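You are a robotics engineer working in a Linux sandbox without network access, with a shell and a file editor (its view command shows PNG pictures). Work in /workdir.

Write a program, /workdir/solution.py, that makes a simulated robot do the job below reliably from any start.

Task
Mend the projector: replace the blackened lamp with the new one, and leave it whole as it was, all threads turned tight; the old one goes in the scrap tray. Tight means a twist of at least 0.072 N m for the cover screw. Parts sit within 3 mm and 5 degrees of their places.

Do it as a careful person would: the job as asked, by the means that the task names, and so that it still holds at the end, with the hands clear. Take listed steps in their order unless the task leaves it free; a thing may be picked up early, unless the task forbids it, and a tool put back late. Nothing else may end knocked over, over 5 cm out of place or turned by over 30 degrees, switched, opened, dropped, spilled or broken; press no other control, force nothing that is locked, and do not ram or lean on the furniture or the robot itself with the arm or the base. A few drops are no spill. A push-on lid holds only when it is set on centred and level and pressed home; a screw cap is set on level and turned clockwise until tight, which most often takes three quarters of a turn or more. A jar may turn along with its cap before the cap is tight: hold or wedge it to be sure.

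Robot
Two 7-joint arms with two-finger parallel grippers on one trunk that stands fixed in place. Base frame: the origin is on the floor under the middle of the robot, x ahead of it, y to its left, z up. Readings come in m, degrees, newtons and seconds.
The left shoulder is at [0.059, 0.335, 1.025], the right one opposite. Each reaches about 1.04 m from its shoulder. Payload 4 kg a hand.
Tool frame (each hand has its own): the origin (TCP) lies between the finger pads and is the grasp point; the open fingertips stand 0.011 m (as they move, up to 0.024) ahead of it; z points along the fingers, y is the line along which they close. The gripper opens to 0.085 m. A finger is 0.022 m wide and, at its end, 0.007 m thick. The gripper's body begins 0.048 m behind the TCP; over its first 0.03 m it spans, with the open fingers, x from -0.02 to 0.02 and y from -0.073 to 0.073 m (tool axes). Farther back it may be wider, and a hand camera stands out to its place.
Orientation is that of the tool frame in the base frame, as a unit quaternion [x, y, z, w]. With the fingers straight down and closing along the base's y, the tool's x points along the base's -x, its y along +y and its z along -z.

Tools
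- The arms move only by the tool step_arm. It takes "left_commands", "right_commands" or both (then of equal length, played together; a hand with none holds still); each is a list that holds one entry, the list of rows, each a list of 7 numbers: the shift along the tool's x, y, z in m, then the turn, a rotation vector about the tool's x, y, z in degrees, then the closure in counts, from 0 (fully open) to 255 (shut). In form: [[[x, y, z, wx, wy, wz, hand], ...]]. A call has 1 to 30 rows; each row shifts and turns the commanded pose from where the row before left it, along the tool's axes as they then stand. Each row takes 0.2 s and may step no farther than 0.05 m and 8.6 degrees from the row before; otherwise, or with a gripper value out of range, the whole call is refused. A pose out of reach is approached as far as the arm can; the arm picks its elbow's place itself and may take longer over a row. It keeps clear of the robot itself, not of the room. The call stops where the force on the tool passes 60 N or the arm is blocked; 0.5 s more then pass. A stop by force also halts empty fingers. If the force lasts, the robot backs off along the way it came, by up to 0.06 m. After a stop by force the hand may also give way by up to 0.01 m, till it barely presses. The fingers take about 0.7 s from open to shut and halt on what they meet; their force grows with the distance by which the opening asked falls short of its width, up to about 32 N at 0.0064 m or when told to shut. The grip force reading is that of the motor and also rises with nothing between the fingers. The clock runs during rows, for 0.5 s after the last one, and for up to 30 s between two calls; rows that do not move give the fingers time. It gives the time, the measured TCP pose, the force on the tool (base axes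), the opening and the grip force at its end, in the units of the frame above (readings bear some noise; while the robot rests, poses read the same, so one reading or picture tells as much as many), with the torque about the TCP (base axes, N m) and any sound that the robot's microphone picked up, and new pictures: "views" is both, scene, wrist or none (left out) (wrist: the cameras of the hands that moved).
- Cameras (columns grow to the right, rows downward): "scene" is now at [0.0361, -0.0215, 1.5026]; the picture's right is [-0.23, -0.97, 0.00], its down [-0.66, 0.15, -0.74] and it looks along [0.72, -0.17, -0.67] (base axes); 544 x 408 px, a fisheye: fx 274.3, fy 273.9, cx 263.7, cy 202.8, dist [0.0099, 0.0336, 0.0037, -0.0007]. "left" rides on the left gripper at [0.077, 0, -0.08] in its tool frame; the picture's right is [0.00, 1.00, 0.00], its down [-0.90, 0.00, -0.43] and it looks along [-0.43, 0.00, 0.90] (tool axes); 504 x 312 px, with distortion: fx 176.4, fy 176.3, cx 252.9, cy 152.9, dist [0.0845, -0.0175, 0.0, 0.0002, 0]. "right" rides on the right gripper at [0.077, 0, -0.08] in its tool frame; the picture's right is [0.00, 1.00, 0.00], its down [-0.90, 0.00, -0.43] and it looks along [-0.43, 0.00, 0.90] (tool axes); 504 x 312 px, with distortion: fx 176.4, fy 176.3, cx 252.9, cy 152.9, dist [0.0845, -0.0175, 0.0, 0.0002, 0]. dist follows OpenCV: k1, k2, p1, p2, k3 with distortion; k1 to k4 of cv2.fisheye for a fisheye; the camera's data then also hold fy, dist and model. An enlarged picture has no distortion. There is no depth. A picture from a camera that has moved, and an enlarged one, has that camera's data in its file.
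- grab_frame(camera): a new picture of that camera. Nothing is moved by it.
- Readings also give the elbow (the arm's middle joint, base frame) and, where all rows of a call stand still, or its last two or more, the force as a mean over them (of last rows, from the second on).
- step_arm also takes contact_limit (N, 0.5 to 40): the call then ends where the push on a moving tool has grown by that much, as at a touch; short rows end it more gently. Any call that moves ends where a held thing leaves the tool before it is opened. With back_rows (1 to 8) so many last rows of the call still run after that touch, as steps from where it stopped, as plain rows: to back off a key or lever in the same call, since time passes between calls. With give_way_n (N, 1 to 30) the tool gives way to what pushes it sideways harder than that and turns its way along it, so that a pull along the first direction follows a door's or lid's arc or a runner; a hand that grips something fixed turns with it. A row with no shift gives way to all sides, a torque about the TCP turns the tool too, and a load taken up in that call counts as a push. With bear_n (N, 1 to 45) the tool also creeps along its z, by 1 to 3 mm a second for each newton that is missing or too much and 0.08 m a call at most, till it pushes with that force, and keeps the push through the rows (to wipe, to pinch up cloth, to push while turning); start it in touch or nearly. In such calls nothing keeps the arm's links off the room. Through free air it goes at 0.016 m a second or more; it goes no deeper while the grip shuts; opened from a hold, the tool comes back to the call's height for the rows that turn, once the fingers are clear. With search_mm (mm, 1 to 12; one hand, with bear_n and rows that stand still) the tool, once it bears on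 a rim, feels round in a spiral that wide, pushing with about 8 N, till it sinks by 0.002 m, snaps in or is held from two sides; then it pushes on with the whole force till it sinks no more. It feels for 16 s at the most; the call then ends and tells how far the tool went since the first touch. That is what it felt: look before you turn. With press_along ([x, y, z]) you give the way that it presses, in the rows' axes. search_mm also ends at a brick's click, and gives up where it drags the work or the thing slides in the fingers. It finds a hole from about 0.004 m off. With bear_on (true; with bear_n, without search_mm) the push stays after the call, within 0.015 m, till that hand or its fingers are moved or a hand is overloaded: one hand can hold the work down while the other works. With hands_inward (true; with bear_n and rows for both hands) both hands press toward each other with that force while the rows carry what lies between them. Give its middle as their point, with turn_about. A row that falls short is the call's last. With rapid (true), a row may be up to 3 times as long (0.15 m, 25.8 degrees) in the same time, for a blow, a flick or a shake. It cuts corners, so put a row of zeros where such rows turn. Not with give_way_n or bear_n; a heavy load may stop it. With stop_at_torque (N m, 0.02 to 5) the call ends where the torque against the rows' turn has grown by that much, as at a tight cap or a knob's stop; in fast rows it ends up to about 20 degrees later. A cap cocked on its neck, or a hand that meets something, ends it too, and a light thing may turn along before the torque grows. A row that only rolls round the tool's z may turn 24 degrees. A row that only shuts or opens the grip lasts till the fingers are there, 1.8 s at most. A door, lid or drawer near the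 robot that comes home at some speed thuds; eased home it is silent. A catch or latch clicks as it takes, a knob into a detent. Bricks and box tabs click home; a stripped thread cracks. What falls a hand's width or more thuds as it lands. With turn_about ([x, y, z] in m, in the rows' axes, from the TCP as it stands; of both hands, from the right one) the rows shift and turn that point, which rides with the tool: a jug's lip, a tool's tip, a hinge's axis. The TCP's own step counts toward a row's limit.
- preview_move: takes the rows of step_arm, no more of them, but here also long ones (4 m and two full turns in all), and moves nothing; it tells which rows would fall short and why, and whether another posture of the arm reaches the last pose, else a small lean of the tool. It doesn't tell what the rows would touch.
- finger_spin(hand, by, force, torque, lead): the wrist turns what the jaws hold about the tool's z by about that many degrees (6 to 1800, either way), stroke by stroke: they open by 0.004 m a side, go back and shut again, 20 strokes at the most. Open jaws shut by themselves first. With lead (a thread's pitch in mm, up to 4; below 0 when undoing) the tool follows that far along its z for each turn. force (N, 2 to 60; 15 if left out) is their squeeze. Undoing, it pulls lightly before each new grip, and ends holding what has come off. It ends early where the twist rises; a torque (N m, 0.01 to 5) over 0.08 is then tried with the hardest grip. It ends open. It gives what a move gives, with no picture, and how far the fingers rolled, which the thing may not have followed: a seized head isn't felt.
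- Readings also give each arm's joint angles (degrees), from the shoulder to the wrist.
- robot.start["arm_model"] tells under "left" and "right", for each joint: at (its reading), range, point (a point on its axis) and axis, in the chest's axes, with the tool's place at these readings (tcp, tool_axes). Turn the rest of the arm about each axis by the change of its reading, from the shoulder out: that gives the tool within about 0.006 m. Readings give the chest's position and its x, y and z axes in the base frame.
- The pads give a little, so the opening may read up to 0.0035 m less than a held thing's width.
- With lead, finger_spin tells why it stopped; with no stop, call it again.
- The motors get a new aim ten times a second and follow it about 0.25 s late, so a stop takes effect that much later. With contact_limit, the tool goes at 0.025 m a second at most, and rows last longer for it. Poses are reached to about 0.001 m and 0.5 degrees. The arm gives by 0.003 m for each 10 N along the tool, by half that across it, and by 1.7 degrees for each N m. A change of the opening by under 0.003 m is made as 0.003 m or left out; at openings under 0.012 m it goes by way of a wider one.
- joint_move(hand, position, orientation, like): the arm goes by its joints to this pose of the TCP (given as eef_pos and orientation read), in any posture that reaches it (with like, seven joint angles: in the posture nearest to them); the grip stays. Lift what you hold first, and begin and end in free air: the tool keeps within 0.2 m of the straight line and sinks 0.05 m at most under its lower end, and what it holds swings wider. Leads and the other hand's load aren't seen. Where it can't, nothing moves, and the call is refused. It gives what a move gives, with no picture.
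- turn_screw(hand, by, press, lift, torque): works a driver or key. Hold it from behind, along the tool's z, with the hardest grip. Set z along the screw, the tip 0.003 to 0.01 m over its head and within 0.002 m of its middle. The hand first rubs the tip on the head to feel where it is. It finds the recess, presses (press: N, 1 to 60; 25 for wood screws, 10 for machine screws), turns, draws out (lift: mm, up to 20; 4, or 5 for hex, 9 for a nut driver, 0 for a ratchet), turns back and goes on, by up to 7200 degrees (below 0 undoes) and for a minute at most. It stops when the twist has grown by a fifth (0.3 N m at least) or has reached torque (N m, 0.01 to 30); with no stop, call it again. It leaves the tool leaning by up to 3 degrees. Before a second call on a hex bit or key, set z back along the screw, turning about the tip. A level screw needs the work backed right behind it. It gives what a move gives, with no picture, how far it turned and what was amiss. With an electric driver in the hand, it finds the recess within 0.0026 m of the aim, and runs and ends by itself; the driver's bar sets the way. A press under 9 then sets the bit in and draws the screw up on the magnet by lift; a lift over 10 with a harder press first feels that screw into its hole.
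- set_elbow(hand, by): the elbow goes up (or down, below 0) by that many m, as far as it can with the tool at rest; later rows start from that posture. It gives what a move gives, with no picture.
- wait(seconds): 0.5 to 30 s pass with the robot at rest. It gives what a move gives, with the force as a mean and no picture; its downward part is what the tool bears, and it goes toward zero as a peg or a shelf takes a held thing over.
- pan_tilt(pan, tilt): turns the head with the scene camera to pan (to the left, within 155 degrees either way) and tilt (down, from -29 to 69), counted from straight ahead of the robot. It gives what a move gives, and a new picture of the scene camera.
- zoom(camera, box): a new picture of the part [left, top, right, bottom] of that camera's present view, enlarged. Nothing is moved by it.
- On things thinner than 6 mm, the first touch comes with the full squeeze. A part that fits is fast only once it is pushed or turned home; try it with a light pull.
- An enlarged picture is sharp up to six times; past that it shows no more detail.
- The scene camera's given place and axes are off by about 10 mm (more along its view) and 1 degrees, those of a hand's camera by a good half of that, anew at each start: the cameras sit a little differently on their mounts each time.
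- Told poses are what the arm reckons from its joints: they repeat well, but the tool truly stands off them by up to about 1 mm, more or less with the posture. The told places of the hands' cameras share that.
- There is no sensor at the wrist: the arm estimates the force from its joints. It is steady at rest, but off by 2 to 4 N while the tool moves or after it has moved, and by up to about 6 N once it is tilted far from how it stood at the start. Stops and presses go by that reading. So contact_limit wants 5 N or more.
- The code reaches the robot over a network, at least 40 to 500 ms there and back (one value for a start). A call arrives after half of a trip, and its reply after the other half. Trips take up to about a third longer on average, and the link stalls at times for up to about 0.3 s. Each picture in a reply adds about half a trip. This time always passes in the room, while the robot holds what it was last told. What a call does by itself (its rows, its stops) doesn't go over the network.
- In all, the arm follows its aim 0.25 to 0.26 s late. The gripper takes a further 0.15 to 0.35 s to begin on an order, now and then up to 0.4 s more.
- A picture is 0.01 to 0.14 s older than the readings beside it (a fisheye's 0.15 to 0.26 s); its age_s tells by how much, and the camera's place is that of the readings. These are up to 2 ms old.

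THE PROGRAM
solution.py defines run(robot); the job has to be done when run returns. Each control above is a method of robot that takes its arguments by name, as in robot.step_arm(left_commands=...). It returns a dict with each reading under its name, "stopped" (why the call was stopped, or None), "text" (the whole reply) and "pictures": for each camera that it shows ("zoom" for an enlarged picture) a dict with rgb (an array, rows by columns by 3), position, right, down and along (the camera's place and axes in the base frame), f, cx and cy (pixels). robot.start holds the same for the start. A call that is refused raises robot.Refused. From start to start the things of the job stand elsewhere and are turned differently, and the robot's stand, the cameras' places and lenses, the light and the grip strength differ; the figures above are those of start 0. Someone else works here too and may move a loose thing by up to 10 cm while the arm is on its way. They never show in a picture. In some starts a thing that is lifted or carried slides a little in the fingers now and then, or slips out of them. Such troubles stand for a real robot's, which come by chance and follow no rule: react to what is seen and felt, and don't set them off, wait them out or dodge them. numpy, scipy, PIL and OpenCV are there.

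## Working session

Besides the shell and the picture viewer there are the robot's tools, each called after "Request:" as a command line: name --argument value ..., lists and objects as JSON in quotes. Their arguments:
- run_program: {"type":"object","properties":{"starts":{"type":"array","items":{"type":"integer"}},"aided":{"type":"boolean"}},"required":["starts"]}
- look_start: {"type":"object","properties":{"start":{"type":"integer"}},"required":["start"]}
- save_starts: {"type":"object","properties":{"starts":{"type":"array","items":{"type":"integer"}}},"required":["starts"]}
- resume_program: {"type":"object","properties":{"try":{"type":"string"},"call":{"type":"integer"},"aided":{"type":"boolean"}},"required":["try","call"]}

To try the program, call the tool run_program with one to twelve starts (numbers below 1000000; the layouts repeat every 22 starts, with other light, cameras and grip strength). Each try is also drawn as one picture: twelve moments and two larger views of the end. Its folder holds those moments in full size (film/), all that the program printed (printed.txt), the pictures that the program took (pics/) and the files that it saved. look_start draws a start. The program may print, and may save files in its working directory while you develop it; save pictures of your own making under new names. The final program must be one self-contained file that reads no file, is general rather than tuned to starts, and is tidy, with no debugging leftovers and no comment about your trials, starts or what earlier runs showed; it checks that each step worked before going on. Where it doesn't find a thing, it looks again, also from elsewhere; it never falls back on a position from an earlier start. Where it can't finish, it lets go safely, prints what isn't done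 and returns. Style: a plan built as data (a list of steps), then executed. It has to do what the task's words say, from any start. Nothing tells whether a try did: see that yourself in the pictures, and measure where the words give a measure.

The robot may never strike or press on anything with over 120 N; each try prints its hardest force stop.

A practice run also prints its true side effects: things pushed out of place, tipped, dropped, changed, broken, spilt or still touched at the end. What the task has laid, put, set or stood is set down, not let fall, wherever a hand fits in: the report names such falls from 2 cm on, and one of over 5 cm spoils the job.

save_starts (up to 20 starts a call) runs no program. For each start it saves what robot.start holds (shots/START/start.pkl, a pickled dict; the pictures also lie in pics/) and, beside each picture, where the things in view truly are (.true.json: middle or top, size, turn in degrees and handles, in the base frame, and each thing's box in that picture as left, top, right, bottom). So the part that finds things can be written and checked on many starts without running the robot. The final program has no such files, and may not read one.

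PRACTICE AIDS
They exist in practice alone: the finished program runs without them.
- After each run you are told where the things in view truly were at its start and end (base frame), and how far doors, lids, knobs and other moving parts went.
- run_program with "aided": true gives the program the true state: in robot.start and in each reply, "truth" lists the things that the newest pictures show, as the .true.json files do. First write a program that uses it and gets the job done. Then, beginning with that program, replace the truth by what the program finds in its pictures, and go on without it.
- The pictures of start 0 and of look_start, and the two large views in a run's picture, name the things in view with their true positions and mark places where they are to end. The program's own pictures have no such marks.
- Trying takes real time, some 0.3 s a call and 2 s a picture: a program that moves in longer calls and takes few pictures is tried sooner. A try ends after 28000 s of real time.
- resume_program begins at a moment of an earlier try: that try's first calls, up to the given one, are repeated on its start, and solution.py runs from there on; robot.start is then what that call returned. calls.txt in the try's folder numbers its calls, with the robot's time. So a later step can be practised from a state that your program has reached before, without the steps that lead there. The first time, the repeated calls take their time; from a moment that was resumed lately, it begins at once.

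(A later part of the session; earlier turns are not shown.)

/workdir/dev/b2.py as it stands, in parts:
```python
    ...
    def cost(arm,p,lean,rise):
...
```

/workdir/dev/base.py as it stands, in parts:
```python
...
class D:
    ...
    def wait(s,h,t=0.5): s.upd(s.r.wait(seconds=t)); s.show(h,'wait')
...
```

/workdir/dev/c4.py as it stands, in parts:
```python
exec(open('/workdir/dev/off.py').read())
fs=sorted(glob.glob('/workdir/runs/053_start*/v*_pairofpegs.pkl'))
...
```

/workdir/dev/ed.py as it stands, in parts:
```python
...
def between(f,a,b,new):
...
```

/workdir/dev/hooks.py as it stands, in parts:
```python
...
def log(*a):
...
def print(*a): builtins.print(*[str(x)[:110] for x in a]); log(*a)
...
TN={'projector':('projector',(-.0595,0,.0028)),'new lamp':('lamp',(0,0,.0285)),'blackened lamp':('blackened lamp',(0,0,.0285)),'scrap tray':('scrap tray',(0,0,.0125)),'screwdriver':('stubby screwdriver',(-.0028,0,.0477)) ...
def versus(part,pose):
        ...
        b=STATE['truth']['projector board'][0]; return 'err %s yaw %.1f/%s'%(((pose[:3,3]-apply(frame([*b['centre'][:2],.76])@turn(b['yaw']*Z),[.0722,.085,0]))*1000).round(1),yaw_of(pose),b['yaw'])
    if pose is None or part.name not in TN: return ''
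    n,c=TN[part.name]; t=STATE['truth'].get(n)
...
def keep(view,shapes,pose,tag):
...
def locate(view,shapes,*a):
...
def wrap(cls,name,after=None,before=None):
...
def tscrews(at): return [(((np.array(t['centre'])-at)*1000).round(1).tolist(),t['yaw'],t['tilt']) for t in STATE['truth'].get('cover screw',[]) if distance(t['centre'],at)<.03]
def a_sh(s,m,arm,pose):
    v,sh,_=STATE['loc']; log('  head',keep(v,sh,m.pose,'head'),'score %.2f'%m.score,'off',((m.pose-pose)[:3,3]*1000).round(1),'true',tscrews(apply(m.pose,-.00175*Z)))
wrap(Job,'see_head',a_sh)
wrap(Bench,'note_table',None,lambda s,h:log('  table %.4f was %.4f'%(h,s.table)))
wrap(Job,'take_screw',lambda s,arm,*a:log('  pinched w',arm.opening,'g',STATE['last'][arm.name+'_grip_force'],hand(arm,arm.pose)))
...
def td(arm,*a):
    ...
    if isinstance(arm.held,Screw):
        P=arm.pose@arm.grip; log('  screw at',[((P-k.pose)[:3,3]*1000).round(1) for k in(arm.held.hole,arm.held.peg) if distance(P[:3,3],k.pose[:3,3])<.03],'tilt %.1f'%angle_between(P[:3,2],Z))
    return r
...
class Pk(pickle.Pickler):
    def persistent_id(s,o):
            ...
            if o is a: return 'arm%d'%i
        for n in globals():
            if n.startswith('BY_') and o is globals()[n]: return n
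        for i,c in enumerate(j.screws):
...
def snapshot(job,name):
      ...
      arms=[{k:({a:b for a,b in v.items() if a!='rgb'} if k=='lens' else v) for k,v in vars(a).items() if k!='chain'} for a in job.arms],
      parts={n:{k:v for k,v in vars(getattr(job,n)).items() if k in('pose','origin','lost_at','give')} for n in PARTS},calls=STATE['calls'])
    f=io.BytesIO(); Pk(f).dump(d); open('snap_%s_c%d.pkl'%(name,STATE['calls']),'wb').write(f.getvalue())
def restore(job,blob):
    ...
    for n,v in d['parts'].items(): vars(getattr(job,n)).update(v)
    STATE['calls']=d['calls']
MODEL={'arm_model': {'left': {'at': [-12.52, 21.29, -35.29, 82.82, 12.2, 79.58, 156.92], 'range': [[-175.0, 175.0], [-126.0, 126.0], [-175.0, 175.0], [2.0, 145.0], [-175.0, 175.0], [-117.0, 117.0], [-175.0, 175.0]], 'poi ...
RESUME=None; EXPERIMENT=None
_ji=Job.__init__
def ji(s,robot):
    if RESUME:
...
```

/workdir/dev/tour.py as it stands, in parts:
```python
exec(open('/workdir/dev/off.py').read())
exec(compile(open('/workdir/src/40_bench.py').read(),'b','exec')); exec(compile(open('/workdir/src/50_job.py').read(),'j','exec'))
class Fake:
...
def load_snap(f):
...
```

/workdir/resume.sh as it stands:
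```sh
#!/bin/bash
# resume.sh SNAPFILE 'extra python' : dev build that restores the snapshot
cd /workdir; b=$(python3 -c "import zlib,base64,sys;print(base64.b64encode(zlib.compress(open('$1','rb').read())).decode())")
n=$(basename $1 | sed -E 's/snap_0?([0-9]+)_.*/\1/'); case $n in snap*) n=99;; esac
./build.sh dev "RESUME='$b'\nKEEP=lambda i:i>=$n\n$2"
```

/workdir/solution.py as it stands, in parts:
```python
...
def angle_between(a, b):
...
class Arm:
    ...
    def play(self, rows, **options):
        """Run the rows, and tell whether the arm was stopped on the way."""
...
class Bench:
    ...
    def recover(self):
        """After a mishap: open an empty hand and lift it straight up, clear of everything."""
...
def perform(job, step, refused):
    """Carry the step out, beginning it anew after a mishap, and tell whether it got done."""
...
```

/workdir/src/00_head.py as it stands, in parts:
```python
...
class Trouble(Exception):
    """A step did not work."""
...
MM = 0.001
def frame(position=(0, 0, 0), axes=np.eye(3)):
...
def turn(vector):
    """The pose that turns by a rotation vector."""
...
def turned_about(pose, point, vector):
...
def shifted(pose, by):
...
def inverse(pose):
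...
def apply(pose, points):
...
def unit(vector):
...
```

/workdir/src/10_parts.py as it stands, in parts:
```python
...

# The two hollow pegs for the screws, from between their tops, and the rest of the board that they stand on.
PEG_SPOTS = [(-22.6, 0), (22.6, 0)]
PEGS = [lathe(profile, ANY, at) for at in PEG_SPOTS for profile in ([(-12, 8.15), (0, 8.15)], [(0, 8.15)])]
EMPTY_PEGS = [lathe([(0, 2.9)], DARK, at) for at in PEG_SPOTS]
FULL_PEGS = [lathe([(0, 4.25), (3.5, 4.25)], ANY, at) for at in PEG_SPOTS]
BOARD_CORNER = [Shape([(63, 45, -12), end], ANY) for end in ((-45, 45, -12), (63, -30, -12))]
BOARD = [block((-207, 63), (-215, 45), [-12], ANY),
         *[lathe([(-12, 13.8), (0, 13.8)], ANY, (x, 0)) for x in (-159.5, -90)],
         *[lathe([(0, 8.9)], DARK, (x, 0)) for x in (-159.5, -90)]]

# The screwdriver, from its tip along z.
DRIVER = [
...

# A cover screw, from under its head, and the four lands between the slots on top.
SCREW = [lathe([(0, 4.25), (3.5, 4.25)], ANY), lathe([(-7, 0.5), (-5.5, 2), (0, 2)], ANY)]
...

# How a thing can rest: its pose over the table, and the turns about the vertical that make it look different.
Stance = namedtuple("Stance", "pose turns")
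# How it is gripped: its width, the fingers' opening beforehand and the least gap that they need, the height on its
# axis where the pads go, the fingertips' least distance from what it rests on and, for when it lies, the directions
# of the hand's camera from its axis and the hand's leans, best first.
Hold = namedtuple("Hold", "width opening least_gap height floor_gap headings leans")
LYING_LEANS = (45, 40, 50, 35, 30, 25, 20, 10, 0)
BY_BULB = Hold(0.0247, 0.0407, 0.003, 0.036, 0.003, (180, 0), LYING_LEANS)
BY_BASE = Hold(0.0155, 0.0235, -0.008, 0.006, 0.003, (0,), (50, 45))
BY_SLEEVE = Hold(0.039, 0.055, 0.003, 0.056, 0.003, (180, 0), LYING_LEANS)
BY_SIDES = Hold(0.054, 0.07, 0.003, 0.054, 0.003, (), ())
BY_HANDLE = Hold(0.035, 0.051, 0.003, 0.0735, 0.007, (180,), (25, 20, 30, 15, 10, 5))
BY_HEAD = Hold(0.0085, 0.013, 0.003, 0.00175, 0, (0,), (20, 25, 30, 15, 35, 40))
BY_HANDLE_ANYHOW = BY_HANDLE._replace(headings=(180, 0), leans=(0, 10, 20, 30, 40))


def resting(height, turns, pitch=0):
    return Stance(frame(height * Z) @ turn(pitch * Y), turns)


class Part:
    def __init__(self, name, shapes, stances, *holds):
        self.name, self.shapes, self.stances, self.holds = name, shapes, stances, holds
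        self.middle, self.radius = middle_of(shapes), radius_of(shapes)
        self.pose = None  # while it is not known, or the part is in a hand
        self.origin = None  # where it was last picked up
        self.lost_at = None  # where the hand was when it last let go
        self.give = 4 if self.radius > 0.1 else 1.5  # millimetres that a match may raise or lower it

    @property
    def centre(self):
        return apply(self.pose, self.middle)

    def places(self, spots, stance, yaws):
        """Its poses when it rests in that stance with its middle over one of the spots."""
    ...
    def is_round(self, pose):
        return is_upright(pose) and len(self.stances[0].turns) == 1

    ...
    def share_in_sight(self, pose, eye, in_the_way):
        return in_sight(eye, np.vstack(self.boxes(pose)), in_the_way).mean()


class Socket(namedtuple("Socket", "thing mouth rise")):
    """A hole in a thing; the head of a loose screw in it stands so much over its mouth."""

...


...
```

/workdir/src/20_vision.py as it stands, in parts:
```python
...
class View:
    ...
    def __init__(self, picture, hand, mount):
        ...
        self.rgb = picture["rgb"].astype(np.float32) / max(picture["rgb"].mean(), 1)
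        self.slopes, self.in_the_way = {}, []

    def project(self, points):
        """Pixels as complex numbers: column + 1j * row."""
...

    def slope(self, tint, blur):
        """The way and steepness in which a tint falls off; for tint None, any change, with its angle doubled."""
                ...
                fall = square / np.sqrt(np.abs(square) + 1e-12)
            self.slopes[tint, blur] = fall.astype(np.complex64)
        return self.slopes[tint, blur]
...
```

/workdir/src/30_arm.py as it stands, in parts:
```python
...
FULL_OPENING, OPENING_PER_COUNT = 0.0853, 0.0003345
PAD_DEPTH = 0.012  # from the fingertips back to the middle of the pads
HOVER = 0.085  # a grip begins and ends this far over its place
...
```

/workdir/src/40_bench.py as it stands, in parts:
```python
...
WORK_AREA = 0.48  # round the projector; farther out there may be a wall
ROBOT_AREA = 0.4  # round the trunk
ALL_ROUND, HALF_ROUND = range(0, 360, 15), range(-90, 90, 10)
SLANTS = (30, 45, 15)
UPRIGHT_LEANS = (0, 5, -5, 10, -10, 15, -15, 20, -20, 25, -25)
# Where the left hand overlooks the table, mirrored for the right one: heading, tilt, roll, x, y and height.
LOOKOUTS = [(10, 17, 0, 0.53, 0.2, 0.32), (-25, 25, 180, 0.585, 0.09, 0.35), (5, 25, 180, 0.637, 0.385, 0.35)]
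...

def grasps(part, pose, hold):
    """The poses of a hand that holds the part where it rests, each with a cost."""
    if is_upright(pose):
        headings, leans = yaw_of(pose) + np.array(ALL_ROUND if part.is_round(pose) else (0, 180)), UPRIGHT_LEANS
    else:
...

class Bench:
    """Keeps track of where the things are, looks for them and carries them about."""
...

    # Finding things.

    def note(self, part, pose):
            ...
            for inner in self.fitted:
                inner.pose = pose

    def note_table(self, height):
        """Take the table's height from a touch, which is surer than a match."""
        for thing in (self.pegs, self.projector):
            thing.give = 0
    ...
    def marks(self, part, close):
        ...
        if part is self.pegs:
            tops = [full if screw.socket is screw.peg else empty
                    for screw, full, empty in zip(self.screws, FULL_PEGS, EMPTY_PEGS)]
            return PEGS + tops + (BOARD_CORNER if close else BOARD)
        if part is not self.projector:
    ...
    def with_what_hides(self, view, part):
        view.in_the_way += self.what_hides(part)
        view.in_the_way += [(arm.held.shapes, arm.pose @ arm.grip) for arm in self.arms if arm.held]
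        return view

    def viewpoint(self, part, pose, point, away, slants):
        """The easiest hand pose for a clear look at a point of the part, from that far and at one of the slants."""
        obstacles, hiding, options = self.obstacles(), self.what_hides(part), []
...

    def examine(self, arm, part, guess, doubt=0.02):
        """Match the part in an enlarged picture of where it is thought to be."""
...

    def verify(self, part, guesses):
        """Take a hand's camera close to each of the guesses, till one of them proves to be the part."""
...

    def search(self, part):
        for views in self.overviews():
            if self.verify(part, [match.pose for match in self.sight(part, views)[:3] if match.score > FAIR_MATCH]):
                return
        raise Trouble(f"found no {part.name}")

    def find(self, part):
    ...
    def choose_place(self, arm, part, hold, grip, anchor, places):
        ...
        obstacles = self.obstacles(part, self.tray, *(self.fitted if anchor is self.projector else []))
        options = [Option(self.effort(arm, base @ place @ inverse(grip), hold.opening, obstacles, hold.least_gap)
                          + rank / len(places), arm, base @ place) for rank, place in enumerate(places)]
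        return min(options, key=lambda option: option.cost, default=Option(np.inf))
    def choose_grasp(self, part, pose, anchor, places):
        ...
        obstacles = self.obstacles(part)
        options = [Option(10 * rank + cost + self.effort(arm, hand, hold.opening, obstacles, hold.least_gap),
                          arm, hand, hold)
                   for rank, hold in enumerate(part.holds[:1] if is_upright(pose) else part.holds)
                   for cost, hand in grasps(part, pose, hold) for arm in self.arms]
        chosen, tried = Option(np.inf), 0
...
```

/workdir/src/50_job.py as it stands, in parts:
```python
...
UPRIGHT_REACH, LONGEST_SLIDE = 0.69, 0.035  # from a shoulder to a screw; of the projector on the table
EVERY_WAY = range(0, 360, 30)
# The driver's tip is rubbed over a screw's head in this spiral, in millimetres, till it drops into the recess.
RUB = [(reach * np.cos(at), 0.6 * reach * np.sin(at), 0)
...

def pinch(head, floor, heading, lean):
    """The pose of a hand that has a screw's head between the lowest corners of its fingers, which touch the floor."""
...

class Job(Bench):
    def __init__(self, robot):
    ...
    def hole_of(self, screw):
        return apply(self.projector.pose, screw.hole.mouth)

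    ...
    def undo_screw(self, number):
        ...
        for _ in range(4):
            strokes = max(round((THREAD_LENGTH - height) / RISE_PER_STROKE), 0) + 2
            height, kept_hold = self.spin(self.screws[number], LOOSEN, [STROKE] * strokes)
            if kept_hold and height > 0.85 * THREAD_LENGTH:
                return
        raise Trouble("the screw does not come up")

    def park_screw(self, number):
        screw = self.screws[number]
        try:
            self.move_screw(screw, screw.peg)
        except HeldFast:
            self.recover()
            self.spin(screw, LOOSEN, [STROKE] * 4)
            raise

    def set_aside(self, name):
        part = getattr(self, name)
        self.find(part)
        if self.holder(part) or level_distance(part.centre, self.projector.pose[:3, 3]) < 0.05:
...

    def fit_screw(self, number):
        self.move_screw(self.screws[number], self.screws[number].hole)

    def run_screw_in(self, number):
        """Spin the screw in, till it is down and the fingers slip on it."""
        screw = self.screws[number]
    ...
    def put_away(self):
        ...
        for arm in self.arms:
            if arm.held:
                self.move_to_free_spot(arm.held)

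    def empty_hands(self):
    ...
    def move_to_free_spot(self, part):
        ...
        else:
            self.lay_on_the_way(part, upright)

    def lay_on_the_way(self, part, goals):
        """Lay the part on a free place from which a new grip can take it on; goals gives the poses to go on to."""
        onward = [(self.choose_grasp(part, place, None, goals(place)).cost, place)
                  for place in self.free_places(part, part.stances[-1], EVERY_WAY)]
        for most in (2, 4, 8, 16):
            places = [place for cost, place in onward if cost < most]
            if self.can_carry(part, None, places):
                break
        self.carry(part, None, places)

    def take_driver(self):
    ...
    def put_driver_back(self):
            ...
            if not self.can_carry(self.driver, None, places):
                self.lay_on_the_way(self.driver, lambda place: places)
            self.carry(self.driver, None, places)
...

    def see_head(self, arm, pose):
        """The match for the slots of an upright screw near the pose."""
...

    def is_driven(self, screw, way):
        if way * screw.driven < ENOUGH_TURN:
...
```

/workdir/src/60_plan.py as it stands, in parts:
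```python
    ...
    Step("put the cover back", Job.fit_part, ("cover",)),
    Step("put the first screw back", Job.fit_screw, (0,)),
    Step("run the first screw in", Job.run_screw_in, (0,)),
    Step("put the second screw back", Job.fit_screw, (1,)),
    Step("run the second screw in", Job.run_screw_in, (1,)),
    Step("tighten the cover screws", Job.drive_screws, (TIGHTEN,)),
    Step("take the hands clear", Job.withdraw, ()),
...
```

View /workdir/pics/m.png

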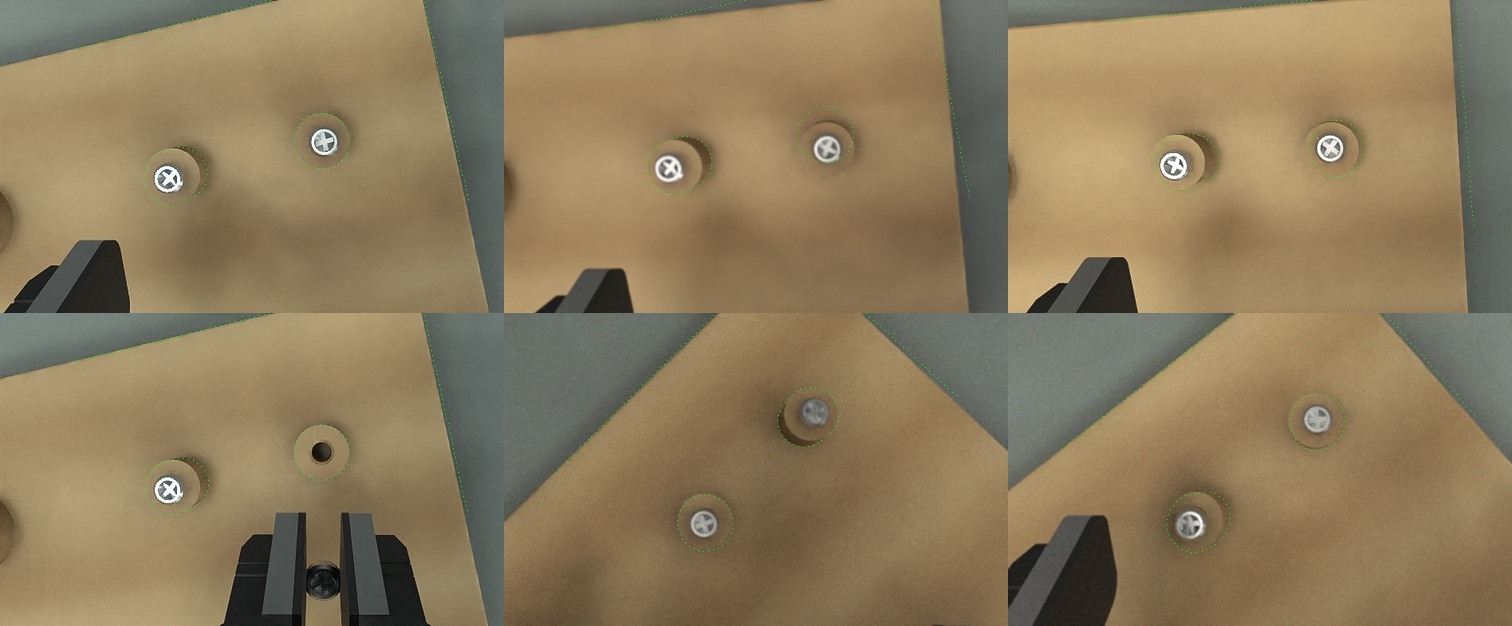

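```bash
cd /workdir; cp -r src src_old_054; cat > /tmp/e1.py <<'E'
import sys; sys.path.insert(0,'/workdir/dev'); from ed import *
between(P,'# The two hollow pegs','# The screwdriver, from','''# The two hollow pegs for the screws, from between their tops, and the rest of the board that they stand on.
PEG_SPOTS = [(-22.6, 0), (22.6, 0)]
PEGS = [lathe([(-12, 8.15), (0, 8.15)], ANY, at) for at in PEG_SPOTS]
PEG_TOPS = [lathe([(0, 8.15)], ANY, at) for at in PEG_SPOTS]
PEG_HOLES = [lathe([(0, 2.9)], DARK, at) for at in PEG_SPOTS]
BOARD_CORNER = [Shape([(63, 45, -12), end], ANY) for end in ((-45, 45, -12), (63, -30, -12))]
BOARD = [block((-207, 63), (-215, 45), [-12], ANY),
         *[lathe([(-12, 13.8), (0, 13.8)], ANY, (x, 0)) for x in (-159.5, -90)],
         *[lathe([(0, 8.9)], DARK, (x, 0)) for x in (-159.5, -90)]]

''')
between(P,'# A cover screw, from under','# How a thing can rest','''# A cover screw, from under its head: the head's bevelled top, the whole screw and the four lands between its slots.
HEAD_TOP = [lathe([(3.5, 3.7)], ANY), lathe([(2.85, 4.5), (3.5, 3.7)], ANY)]
SCREW = [lathe([(0, 4.5), (2.85, 4.5), (3.5, 3.7)], ANY), lathe([(-7, 1.5), (-6.5, 2), (0, 2)], ANY), HEAD_TOP[0]]
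LAND = [(.65, .65), (2.75, .65), (2.4, 1.5), (2, 2), (1.5, 2.4), (.65, 2.75)]
CROSS = [Shape([(sx * x, sy * y, 3.5) for x, y in LAND], ANY) for sx, sy in QUADRANTS]
MOUTH = [lathe([(0, 2.85)], ANY)]  # of a hole for it

''')
between(P,'# How a thing can rest','class Part:','''# How a thing can rest: its pose over the table, and the turns about the vertical that make it look different.
Stance = namedtuple("Stance", "pose turns")
ALL_ROUND, HALF_ROUND, EVERY_WAY = range(0, 360, 15), range(-90, 90, 10), range(0, 360, 30)

# How it is gripped: its width, the fingers' opening beforehand and the least gap that they need, the height on its
# axis where the pads go and the fingertips' least distance from what it rests on; for when it is not upright, the
# directions of the hand's camera from its axis and the hand's leans, best first; and the last stretch of the way
# down, on which the fingers are meant to touch.
Hold = namedtuple("Hold", "width opening least_gap height floor_gap headings leans touch", defaults=[0])
UPRIGHT_LEANS = (0, 5, -5, 10, -10, 15, -15, 20, -20, 25, -25)
PINCH_LEANS = (20, 25, 30, 15, 35, 40)
LYING_LEANS = (45, 40, 50, 35, 30, 25, 20, 10, 0)
BY_BULB = Hold(0.0247, 0.0407, 0.003, 0.036, 0.003, (180, 0), LYING_LEANS)
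BY_BASE = Hold(0.0155, 0.0235, -0.008, 0.006, 0.003, (0,), (50, 45))
BY_SLEEVE = Hold(0.039, 0.055, 0.003, 0.056, 0.003, (180, 0), LYING_LEANS)
BY_SIDES = Hold(0.054, 0.07, 0.003, 0.054, 0.003, (), ())
BY_HANDLE = Hold(0.035, 0.051, 0.003, 0.0735, 0.007, (180,), (25, 20, 30, 15, 10, 5))
BY_HANDLE_ANYHOW = BY_HANDLE._replace(headings=(180, 0), leans=(0, 10, 20, 30, 40))
BY_HEAD = Hold(0.009, 0.0135, 0.002, 0.0015, 0, (180, 0), (50, 55, 45, 30, 15, 0), 0.007)


def resting(height, turns, pitch=0):
    return Stance(frame(height * Z) @ turn(pitch * Y), turns)


def yaw_of(pose):
    return bearing(pose[:3, 1]) - 90


def is_upright(pose):
    return pose[2, 2] > 0.95


''')
sub(P,'''        return is_upright(pose) and len(self.stances[0].turns) == 1''','''        return abs(pose[2, 2]) > 0.95 and len(self.stances[0].turns) == 1''')
between(P,'class Socket(',None,'''    def grasps(self, pose, hold):
        """The poses of a hand that holds the part where it rests, each with a cost."""
        if is_upright(pose):
            headings, leans = yaw_of(pose) + np.array(ALL_ROUND if self.is_round(pose) else (0, 180)), UPRIGHT_LEANS
        else:
            headings, leans = bearing(pose[:3, 2]) + np.array(hold.headings), hold.leans
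        floor = min(apply(pose, shape.points)[:, 2].min() for shape in self.shapes) + hold.floor_gap
        for (rank, lean), heading in product(enumerate(leans), headings):
            hand = pointing(heading, lean, 180)
            along = hand[:3, 2]
            tips = apply(pose, hold.height * Z) + PAD_DEPTH * along
            tips += along * max(floor + FINGER_HALF * abs(hand[2, 0]) - tips[2], 0) / along[2]
            yield 0.4 * rank, shifted(hand, tips - fingertips_ahead(hold.width) * along)


class Socket:
    """A hole in a thing; the head of a loose screw in it stands so much over its mouth."""

    def __init__(self, thing, mouth, rise):
        self.thing, self.rise, self.offset = thing, rise, frame(mouth)
        self.places = [frame(mouth + rise * Z) @ turn(yaw * Z) for yaw in ALL_ROUND]

    @property
    def mouth(self):
        return self.thing.pose @ self.offset


class Screw(Part):
    ON_ITS_HEAD, ON_ITS_SIDE = resting(0.0035, [0], 180), resting(0.0042, ALL_ROUND, 68)
    LEANING_IN_A_HOLE, TOPPLING = resting(0.0027, ALL_ROUND, 37), resting(0.02, ALL_ROUND, 98)

    def __init__(self, hole, peg):
        super().__init__("cover screw", SCREW, [self.ON_ITS_HEAD, self.ON_ITS_SIDE], BY_HEAD)
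        self.give = 0
        self.hole, self.peg = hole, peg
        self.socket = hole  # which of the two it is in, if any
        self.slots = None  # their bearing in the projector's frame, when last seen
        self.driven = 0  # how far the driver has turned it since the fingers last did
        self.seated = None  # how far its head is felt over the cover when it is screwed in

    def grasps(self, pose, hold):
        """The head goes between the lowest corners of the fingers, which touch what it rests on."""
        head, rise = apply(pose, hold.height * Z), self.socket.rise if self.socket else 0
        floor = apply(pose, self.shapes[0].points)[:, 2].min() - rise
        headings = ALL_ROUND if self.is_round(pose) else bearing(pose[:3, 2]) + np.array(hold.headings)
        for (rank, lean), heading in product(enumerate(PINCH_LEANS if is_upright(pose) else hold.leans), headings):
            hand = pointing(heading, lean, 180)
            depth = (head[2] - floor) / (hand[2, 0] - hand[2, 2])
            corner = np.array([-FINGER_HALF, 0, fingertips_ahead(hold.width)])
            yield 0.4 * rank, shifted(hand, head - apply(hand, corner + depth * (X - Z)))
''')
sub(P,'''        return in_sight(eye, np.vstack(self.boxes(pose)), in_the_way).mean()

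''','''        return in_sight(eye, np.vstack(self.boxes(pose)), in_the_way).mean()
''')
s=open('/workdir/src/'+P).read().replace('.mean()\n\n\n    def grasps','.mean()\n\n    def grasps').replace('.mean()\n    def grasps','.mean()\n\n    def grasps'); open('/workdir/src/'+P,'w').write(s)
sub(A,'PAD_DEPTH = 0.012  # from the fingertips back to the middle of the pads','PAD_DEPTH, FINGER_HALF = 0.012, 0.011  # from the middle of a pad to its tip, and to its side')
# vision: a patch to overlook
sub(V,'''        self.slopes, self.in_the_way = {}, []
''','''        self.slopes, self.in_the_way = {}, []
        self.heeded = np.ones(self.rgb.shape[:2], np.float32)
''')
sub(V,'''    def slope(self, tint, blur):''','''    def overlook(self, point, radius):
        """Take no notice of the edges within radius of the point."""
        pixel = self.project(point)
        if self.shows(pixel):
            cv2.circle(self.heeded, (round(pixel.real), round(pixel.imag)), round(radius * self.scale(point)), 0, -1)

    def slope(self, tint, blur):''')
sub(V,'self.slopes[tint, blur] = fall.astype(np.complex64)','self.slopes[tint, blur] = (fall * self.heeded).astype(np.complex64)')
# bench
sub(B,'ALL_ROUND, HALF_ROUND = range(0, 360, 15), range(-90, 90, 10)\n','')
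sub(B,'UPRIGHT_LEANS = (0, 5, -5, 10, -10, 15, -15, 20, -20, 25, -25)\n','')
between(B,'def grasps(part','class Bench:','')
sub(B,'for cost, hand in grasps(part, pose, hold)','for cost, hand in part.grasps(pose, hold)')
sub(B,'''    # Finding things.
''','''    def grip_effort(self, arm, pose, hold, obstacles):
        return self.effort(arm, shifted(pose, hold.touch * Z), hold.opening, obstacles, hold.least_gap)

    # Finding things.
''')
sub(B,'''        options = [Option(self.effort(arm, base @ place @ inverse(grip), hold.opening, obstacles, hold.least_gap)
                          + rank / len(places), arm, base @ place) for rank, place in enumerate(places)]''','''        options = [Option(self.grip_effort(arm, base @ place @ inverse(grip), hold, obstacles) + rank / len(places),
                          arm, base @ place) for rank, place in enumerate(places)]''')
sub(B,'''        options = [Option(10 * rank + cost + self.effort(arm, hand, hold.opening, obstacles, hold.least_gap),
                          arm, hand, hold)''','''        options = [Option(10 * rank + cost + self.grip_effort(arm, hand, hold, obstacles), arm, hand, hold)''')
sub(B,'''                inner.pose = pose
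''','''                inner.pose = pose
        for screw in self.screws:
            if screw.socket and screw.socket.thing is part:
                screw.pose = pose @ screw.socket.places[0]
''')
sub(B,'''            tops = [full if screw.socket is screw.peg else empty
                    for screw, full, empty in zip(self.screws, FULL_PEGS, EMPTY_PEGS)]
            return PEGS + tops + (BOARD_CORNER if close else BOARD)''','''            holes = [hole for screw, hole in zip(self.screws, PEG_HOLES) if screw.socket is not screw.peg]
            return PEG_TOPS + holes + (BOARD_CORNER if close else PEGS + BOARD)''')
sub(B,'''        view.in_the_way += [(arm.held.shapes, arm.pose @ arm.grip) for arm in self.arms if arm.held]
''','''        view.in_the_way += [(arm.held.shapes, arm.pose @ arm.grip) for arm in self.arms if arm.held]
        for other in self.screws if part in self.screws else ():
            if other is not part and other.socket:
                view.overlook(apply(other.pose, BY_HEAD.height * Z), 0.007)
''')
between(B,'    def examine(','    def verify(','''    def floor_under(self, point):
        """The point, lowered onto the top of whatever is under it."""
        things = [(part.shapes, part.pose) for part in self.known(self.leaflet, self.tray)] + [(BOARD, self.pegs.pose)]
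        tops = [pose[2, 3] + shape.box[-1, 2] for shapes, pose in things if is_upright(pose) for shape in shapes
                if all(abs(apply(inverse(pose), point) - shape.box.mean(axis=0))[:2] < np.ptp(shape.box, 0)[:2] / 2)]
        return np.array([*point[:2], max([self.table] + tops)])

    def guesses_near(self, part, pose):
        """The ways in which the part may rest, if it is about where that pose has it."""
        middle = apply(pose, part.middle)
        if part in self.screws:
            spot = self.floor_under(middle)
            at_hole = any(level_distance(socket.mouth[:3, 3], spot) < 0.008 for socket in (part.hole, part.peg))
            return part.poses_at(spot) + part.places([spot], part.LEANING_IN_A_HOLE, ALL_ROUND if at_hole else ())
        guesses = [turned_about(pose, middle, angle * Z) for angle in ([0] if part.is_round(pose) else [0, -7, 7])]
        return guesses + ([] if is_upright(part.stances[-1].pose) else part.poses_at([*middle[:2], self.table]))

    def examine(self, arm, part, guess, doubt=0.02):
        """Match the part in an enlarged picture of where it is thought to be."""
        middle, radius = apply(guess, part.middle), part.radius
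        if part is self.projector:
            middle, radius = apply(guess, 0.04 * Z), 0.06
        view = self.with_what_hides(arm.look(middle, radius + 0.6 * doubt), part)
        return locate(view, self.marks(part, True), self.guesses_near(part, guess), doubt, part.slack)

''')
sub(B,'''    def search(self, part):
        for views in self.overviews():
            if self.verify(part, [match.pose for match in self.sight(part, views)[:3] if match.score > FAIR_MATCH]):
                return
        raise Trouble(f"found no {part.name}")
''','''    def spots_near(self, centre):
        """Spots to look at, so that all surfaces round the centre are seen; the nearest first."""
        spots = []
        for spot in sorted(spots_round(centre, SCATTER, 0.015).reshape(-1, 3), key=lambda spot: distance(spot, centre)):
            spot = self.floor_under(spot)
            if level_distance(spot, centre) < SCATTER and all(distance(spot, other) > 0.04 for other in spots):
                spots.append(spot)
        return spots

    def search(self, part):
        """A screw is too small to be seen from afar, and is looked for spot by spot round where it fell."""
        if part in self.screws:
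            rounds = [part.places(self.spots_near(part.lost_at), part.ON_ITS_SIDE, [0])]
        else:
            rounds = ([match.pose for match in self.sight(part, views)[:3] if match.score > FAIR_MATCH]
                      for views in self.overviews())
        if not any(self.verify(part, guesses) for guesses in rounds):
            raise Trouble(f"found no {part.name}")
''')
sub(B,'ROBOT_AREA = 0.4  # round the trunk\n','ROBOT_AREA = 0.4  # round the trunk\nSCATTER = 0.25  # round where a screw was dropped\n')
# job
sub(J,'EVERY_WAY = range(0, 360, 30)\n','')
between(J,'def pinch(head','class Job(','')
sub(J,'return apply(self.projector.pose, screw.hole.mouth)','return screw.hole.mouth[:3, 3]')
sub(J,'''# The driver's tip is rubbed''','''# Where a screw is tried, in millimetres from where the hole was seen, till it goes in.
TRIALS = [(0, 0, 0)] + [(1.8 * np.cos(at), 1.8 * np.sin(at), 0) for at in np.radians([0, 180, 60, 240, 120, 300])]
# The driver's tip is rubbed''')
sub(J,'strokes = max(round((THREAD_LENGTH - height) / RISE_PER_STROKE), 0) + 2','strokes = max(round((THREAD_LENGTH - height) / RISE_PER_STROKE), 1) + 1')
sub(J,'''            if kept_hold and height > 0.85 * THREAD_LENGTH:
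                return
''','''            if kept_hold and height > 0.85 * THREAD_LENGTH or height < -THREAD_LENGTH:
                return
''')
sub(J,'''        screw = self.screws[number]
        for strokes in (7, 3, 3, 3):
            if self.spin(screw, TIGHTEN, [STROKE] * strokes)[0] < 0.0008:
                before = self.slots_of(screw)
                kept_hold = self.spin(screw, TIGHTEN, [225])[1]
                if kept_hold and abs(wrapped(self.slots_of(screw) - before, 90)) < 12:
                    return
''','''        screw = self.screws[number]
        self.move_screw(screw, screw.hole)
        for strokes in (7, 3, 3, 3):
            height = self.spin(screw, TIGHTEN, [STROKE] * strokes)[0]
            self.check_socket(self.look_into(screw.hole), screw)
            if height < 0.0008:
                before = self.slots_of(screw)
                kept_hold = self.spin(screw, TIGHTEN, [225])[1]
                if kept_hold and abs(wrapped(self.slots_of(screw) - before, 90)) < 12:
                    return
''')
between(J,'    def fit_screw(','    def run_screw_in(','')
sub(J,'''"""Spin the screw in, till it is down and the fingers slip on it."""''','''"""Put the screw in its hole and spin it in, till it is down and the fingers slip on it."""''')
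sub(J,'''            if arm.held:
                self.move_to_free_spot(arm.held)
''','''            if arm.held in self.screws:
                self.move_screw(arm.held, arm.held.peg)
            elif arm.held:
                self.move_to_free_spot(arm.held)
''')
sub(J,'''            self.lay_on_the_way(part, upright)

    def lay_on_the_way(self, part, goals):
        """Lay the part on a free place from which a new grip can take it on; goals gives the poses to go on to."""
        onward = [(self.choose_grasp(part, place, None, goals(place)).cost, place)
                  for place in self.free_places(part, part.stances[-1], EVERY_WAY)]
        for most in (2, 4, 8, 16):
            places = [place for cost, place in onward if cost < most]
            if self.can_carry(part, None, places):
                break
        self.carry(part, None, places)
''','''            self.carry(part, None, self.halfway_places(part, part.stances[-1], upright))

    def halfway_places(self, part, stance, goals):
        """Free places to lay the part, from which a new grip can take it on; goals gives the poses to go on to."""
        onward = [(self.choose_grasp(part, place, None, goals(place)).cost, place)
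                  for place in self.free_places(part, stance, EVERY_WAY)]
        for most in (2, 4, 8, 16):
            places = [place for cost, place in onward if cost < most]
            if self.can_carry(part, None, places):
                break
        return places
''')
sub(J,'self.lay_on_the_way(self.driver, lambda place: places)','self.carry(self.driver, None, self.halfway_places(self.driver, self.driver.stances[0], lambda _: places))')
between(J,'    def see_head(','    def is_driven(','''    def see(self, arm, shapes, pose, turns=(0,)):
        """The match for something as small as a screw's head, within a few millimetres of the pose."""
        slack = freedom((1, 1, 0), (0, 0, 4 if len(turns) > 1 else 0))
        return locate(arm.look(pose[:3, 3], 0.01), shapes, [pose @ turn(angle * Z) for angle in turns], 0.003,
                      lambda _: slack)

    def look_into(self, socket):
        """Take a hand's camera straight over the socket, and return the arm."""
        def plan():
            return self.viewpoint(socket.thing, socket.thing.pose, socket.mouth[:3, 3], 0.155, (0, 15, 30))

        return self.approach(socket.thing, plan, lambda option: option.pose).arm

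    def check_socket(self, arm, screw):
        """Look whether the screw stands upright in its socket, and exactly where."""
        match = self.see(arm, HEAD_TOP, screw.pose)
        if match.score < CLEAR_MATCH:
            screw.lost_at, screw.socket, screw.pose = screw.centre, None, None
            raise Trouble("the screw is not in its hole")
        screw.pose = match.pose

    def find_screw(self, screw):
        """A screw that has got lost may have dropped into one of its sockets, or anywhere round about."""
        for socket in (screw.hole, screw.peg):
            if screw.pose is None and not self.holder(screw):
                if level_distance(socket.mouth[:3, 3], screw.lost_at) < 0.03:
                    match = self.see(self.look_into(socket), HEAD_TOP, socket.thing.pose @ socket.places[0])
                    if match.score > CLEAR_MATCH:
                        screw.socket, screw.pose = socket, match.pose
        if screw.pose is None and not self.holder(screw):
            self.search(screw)

    def take_screw(self, screw, anchor, places):
        """Pinch the screw by its head, unless it is in a hand already, and return the arm."""
        def plan():
            return cheapest([self.choose_grasp(screw, screw.pose, anchor, places)],
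                            "no hand can take the screw to its place")

        if self.holder(screw):
            return self.holder(screw)
        socket = screw.socket
        _, arm, grasp, _ = self.approach(socket.thing if socket else screw, plan, lambda at: short_of(at.pose))
        if socket:
            expected = screw.centre
            self.check_socket(arm, screw)
            grasp = shifted(grasp, screw.centre - expected)
        arm.open_to(BY_HEAD.opening)
        arm.move(shifted(grasp, 0.015 * Z))
        arm.settle(shifted(grasp, 0.008 * Z))
        if not arm.touch_down(0.02) or not arm.is_at(grasp, 0.003, 3):
            raise Trouble("the fingertips do not come down beside the screw")
        higher = (arm.pose - grasp)[2, 3]
        arm.open_to(0)
        if not 0.006 < arm.opening < BY_HEAD.opening - 0.002:
            raise Trouble("the fingers did not get the screw")
        grasp, grip = arm.pose, inverse(arm.pose) @ shifted(screw.pose, higher * Z)
        if socket is screw.hole:
            self.note_table(self.table + higher)
        arm.held, arm.hold, arm.grip = screw, BY_HEAD, shifted(grip, -grip[1, 3] * Y)
        screw.origin, screw.pose, screw.socket = screw.pose, None, None
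        if arm.feel_to(shifted(grasp, 0.012 * (Z + screw.origin[:3, 2] * [1, 1, 0])), 0.002, 8):
            arm.held, screw.pose, screw.socket = None, screw.origin, socket
            arm.feel_to(grasp)
            raise HeldFast("the screw is still held fast")
        return arm

    def let_screw_go(self, arm):
        """Open the fingers, and draw back to where the camera sees the place."""
        hand, screw = arm.pose, arm.give_up()
        arm.open_to(BY_HEAD.opening + 0.002)
        arm.feel_to(shifted(hand, 0.01 * Z), 0.002)
        arm.move(short_of(hand))
        arm.open_to(FULL_OPENING)
        return screw

    def insert_screw(self, arm, socket):
        """Lower the held screw into the socket; where it meets the rim, try a little to the side."""
        def plan():
            return cheapest([self.choose_place(arm, arm.held, BY_HEAD, arm.grip, socket.thing, socket.places)],
                            "no way to bring the screw to its place")

        place = self.approach(socket.thing, plan, lambda option: short_of(option.pose @ inverse(arm.grip))).pose
        mouth = self.see(arm, MOUTH, socket.mouth)
        if mouth.score > SURE_MATCH:
            place = shifted(place, (mouth.pose - socket.mouth)[:3, 3])
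        hand = shifted(place @ inverse(arm.grip), (0.009 - socket.rise) * Z)
        arm.move(shifted(hand, 0.006 * Z))
        for trial in TRIALS:
            arm.settle(shifted(hand, MM * apply(turn(bearing(hand[:3, 0]) * Z), trial)))
            arm.touch_down(0.018)
            if arm.height_over(place) + socket.rise < 0.0048:
                break
            arm.move(shifted(arm.pose, 0.004 * Z))
        else:
            raise Trouble("the screw does not go into its hole")
        self.let_screw_go(arm).socket = socket
        self.note(socket.thing, socket.thing.pose)
        self.confirm(arm, socket.thing)

    def lay_screw(self, screw):
        """Lay the screw down anew, so that the next grip can stand it in its peg."""
        goals = [self.pegs.pose @ place for place in screw.peg.places]
        on_its_head = screw.is_round(screw.origin if self.holder(screw) else screw.pose)
        places = self.halfway_places(screw, screw.TOPPLING if on_its_head else screw.ON_ITS_SIDE, lambda _: goals)
        arm = self.take_screw(screw, None, places)
        place = cheapest([self.choose_place(arm, screw, BY_HEAD, arm.grip, None, places)], "no place for the screw")
        self.go(arm, shifted(place.pose @ inverse(arm.grip), 0.025 * Z))
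        if not arm.touch_down(0.05):
            self.bad_spots.append(place.pose[:3, 3])
            raise Trouble("the screw does not rest on the table")
        self.let_screw_go(arm)

    def move_screw(self, screw, goal):
        """Bring the screw into the goal socket.  One that has fallen over is first stood in its peg."""
        for _ in range(6):
            self.find_screw(screw)
            if screw.socket is goal:
                return
            socket = goal if is_upright(screw.origin if self.holder(screw) else screw.pose) else screw.peg
            if screw.socket or self.can_carry(screw, socket.thing, socket.places):
                arm = self.take_screw(screw, socket.thing, socket.places)
                self.insert_screw(arm, socket)
                self.check_socket(self.at_work, screw)
            else:
                self.lay_screw(screw)
        raise Trouble("the screw cannot be stood up")

    def slots_of(self, screw):
        """Look into the screw's head, and return the bearing of its slots."""
        match = self.see(self.look_into(screw.hole), CROSS, screw.hole.mouth, range(0, 90, 6))
        if match.score < 0.3:
            raise Trouble("the slots of the screw cannot be made out")
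        return yaw_of(inverse(self.projector.pose) @ match.pose)

''')
sub(J,'''class Job(Bench):''','''def short_of(hand):
    """Where the hand has a clear look at a screw's place, before it goes there."""
    return shifted(hand, 0.03 * (Z - unit(hand[:3, 0] * [1, 1, 0])))


class Job(Bench):''')
sub(L,'''    Step("put the first screw back", Job.fit_screw, (0,)),
    Step("run the first screw in", Job.run_screw_in, (0,)),
    Step("put the second screw back", Job.fit_screw, (1,)),
    Step("run the second screw in", Job.run_screw_in, (1,)),
''','''    Step("put the first screw back and run it in", Job.run_screw_in, (0,)),
    Step("put the second screw back and run it in", Job.run_screw_in, (1,)),
''')
E
python3 /tmp/e1.py; grep -n "see_head\|take_screw\|isinstance(arm.held,Screw)\|k.pose\|'socket'" dev/hooks.py | cut -c1-150
```

```text
106:wrap(Job,'see_head',a_sh)
108:wrap(Job,'take_screw',lambda s,arm,*a:log('  pinched w',arm.opening,'g',STATE['last'][arm.name+'_grip_force'],hand(arm,arm.pose)))
112:    if isinstance(arm.held,Screw):
113:        P=arm.pose@arm.grip; log('  screw at',[((P-k.pose)[:3,3]*1000).round(1) for k in(arm.held.hole,arm.held.peg) if distance(P[:3,3],k.pose[:3
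133:    d=dict(job={k:v for k,v in vars(job).items() if k not in PARTS+['arms','parts','screws','head']},head=job.head.mount,screws=[{k:v for k,v in v
```

```bash
cd /workdir; cat > /tmp/e2.py <<'E'
import sys; sys.path.insert(0,'/workdir/dev'); from ed import *
sub(J,'        self.note(socket.thing, socket.thing.pose)\n','')
sub(J,'if kept_hold and height > 0.85 * THREAD_LENGTH or height < -THREAD_LENGTH:','if (kept_hold and height > 0.85 * THREAD_LENGTH) or height < -THREAD_LENGTH:')
f='/workdir/dev/hooks.py'; s=open(f).read()
a=s.index('def a_sh('); b=s.index("wrap(Bench,'note_table'")
s=s[:a]+'''def a_sh(s,m,arm,shapes,pose,*a):
    if shapes is CROSS: return
    v,sh,_=STATE['loc']; tag='head' if shapes is HEAD_TOP else 'mouth'; log('  '+tag,keep(v,sh,m.pose,tag),'score %.2f'%m.score,'off',((m.pose-pose)[:3,3]*1000).round(1),'true',tscrews(apply(m.pose,-.00175*Z)))
wrap(Job,'see',a_sh)
'''+s[b:]
s=s.replace("((P-k.pose)[:3,3]*1000).round(1) for k in(arm.held.hole,arm.held.peg) if distance(P[:3,3],k.pose[:3,3])<.03]","((P-k.mouth)[:3,3]*1000).round(1).tolist() for k in(arm.held.hole,arm.held.peg) if distance(P[:3,3],k.mouth[:3,3])<.03]")
s=s.replace("    if pose is None or part.name not in TN: return ''","""    if pose is not None and part.name=='cover screw':
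        c=apply(pose,-.00175*Z); return 'tilt %.0f axis %.0f true %s'%(angle_between(pose[:3,2],Z),bearing(pose[:3,2]),[(((c-t['centre'])*1000).round(1).tolist(),t['yaw'],t['tilt']) for t in STATE['truth'].get('cover screw',[]) if t['tilt']>10 or distance(t['centre'],c)<.02])
    if pose is None or part.name not in TN: return ''""")
s=s.replace("    STATE['calls']=d['calls']\nMODEL","""    STATE['calls']=d['calls']
    for c in job.screws:
        if c.socket: c.pose=c.socket.thing.pose@c.socket.places[0]
        elif c.pose is None and not job.holder(c) and d.get('v',0)<1 and globals().get('LOST_IN'): c.lost_at=getattr(c,LOST_IN).mouth[:3,3]
MODEL""").replace("calls=STATE['calls'])\n","calls=STATE['calls'],v=1)\n")
s=s.replace("        for n in globals():\n            if n.startswith('BY_')","        for n in list(globals()):\n            if n.startswith('BY_')")
open(f,'w').write(s)
E
python3 /tmp/e2.py; cat > dev/x12.py <<'E'
def EXPERIMENT(job):
    rng=np.random.default_rng(SEED); s=job.screws[WHICH]
    def back():
        def act(job):
            try: job.move_screw(s,s.peg)
            except Trouble as e: log('TROUBLE',e,[f.name for f in traceback.extract_tb(e.__traceback__) if f.name!='g'][1:]); snapshot(job,'trouble'); raise
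        return perform(job,Step('back',act,()),job.arms[0].robot.Refused)
    if not back(): return
    for k in range(DROPS):
        log('DROP',k); snapshot(job,'drop')
        try:
            arm=job.take_screw(s,job.projector,s.hole.places); u=rng.uniform(0,1.)
            p=(1-u)*s.peg.mouth[:3,3]+u*s.hole.mouth[:3,3]; p[2]=job.table+.25
            job.go(arm,frame(p,arm.pose[:3,:3]))
            arm.give_up(); arm.closure=180; arm.play([[*(arm.pose[:3,:3].T@[0,.03,0]).round(4).tolist(),0,0,0,180]]*(1+k%3)); arm.read(arm.robot.wait(seconds=2))
        except Trouble as e: log('TROUBLE',e)
        log('DROPPED at',s.lost_at); job.recover(); snapshot(job,'dropped')
        if not back(): log('FAILED'); return
        log('RECOVERED')
E
./resume.sh runs/053_start19/snap_trouble_c335.pkl 'SEED=1;WHICH=1;DROPS=5'; cat dev/x12.py >> solution.py; python3 -m pyflakes solution.py | head; cat > dev/c5.py <<'E'
exec(open('/workdir/dev/tour.py').read())
job=load_snap('/workdir/runs/053_start19/snap_trouble_c335.pkl'); s=job.screws[1]
t=time.time(); sp=job.spots_near(s.lost_at); print(len(sp),time.time()-t,np.round(sp[:6],3))
for yaw in range(0,360,30):
    P=s.places([[.65,-.329,.748]],s.ON_ITS_SIDE,[yaw])[0]; t=time.time(); o=job.choose_grasp(s,P,job.pegs,s.peg.places)
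    print(yaw,round(o.cost,1),o.arm and (o.arm.name,round(angle_between(o.pose[:3,2],-Z))),round(time.time()-t,1))
P=s.places([[.65,-.329,.748]],s.ON_ITS_HEAD,[0])[0]
print(job.choose_grasp(s,P,job.pegs,s.peg.places).cost)
for st in(s.ON_ITS_SIDE,s.TOPPLING):
    t=time.time(); o=job.choose_grasp(s,P,None,s.places([[.6,-.35,.74]],st,EVERY_WAY)); print(o.cost,o.arm and angle_between(o.pose[:3,2],-Z),time.time()-t)
E
python3 dev/c5.py
```

```text
2137 solution.py
110 0.7721054553985596 [[ 0.72  -0.351  0.748]
 [ 0.69  -0.381  0.748]
 [ 0.75  -0.381  0.748]
 [ 0.69  -0.321  0.748]
 [ 0.75  -0.321  0.748]
 [ 0.66  -0.351  0.748]]
0 4.9 ('right', 0) 0.0
30 4.9 ('right', 0) 0.0
60 4.9 ('right', 0) 0.1
90 3.0 ('right', 50) 0.1
120 3.2 ('right', 50) 0.1
150 4.9 ('right', 45) 0.1
180 inf None 0.0
210 5.0 ('right', 45) 0.1
240 3.9 ('right', 45) 0.1
270 4.9 ('right', 0) 0.1
300 4.9 ('right', 0) 0.1
330 4.9 ('right', 0) 0.0
inf
inf None 0.2657153606414795
inf None 0.2718665599822998
python3.13: No module named pyflakes
```

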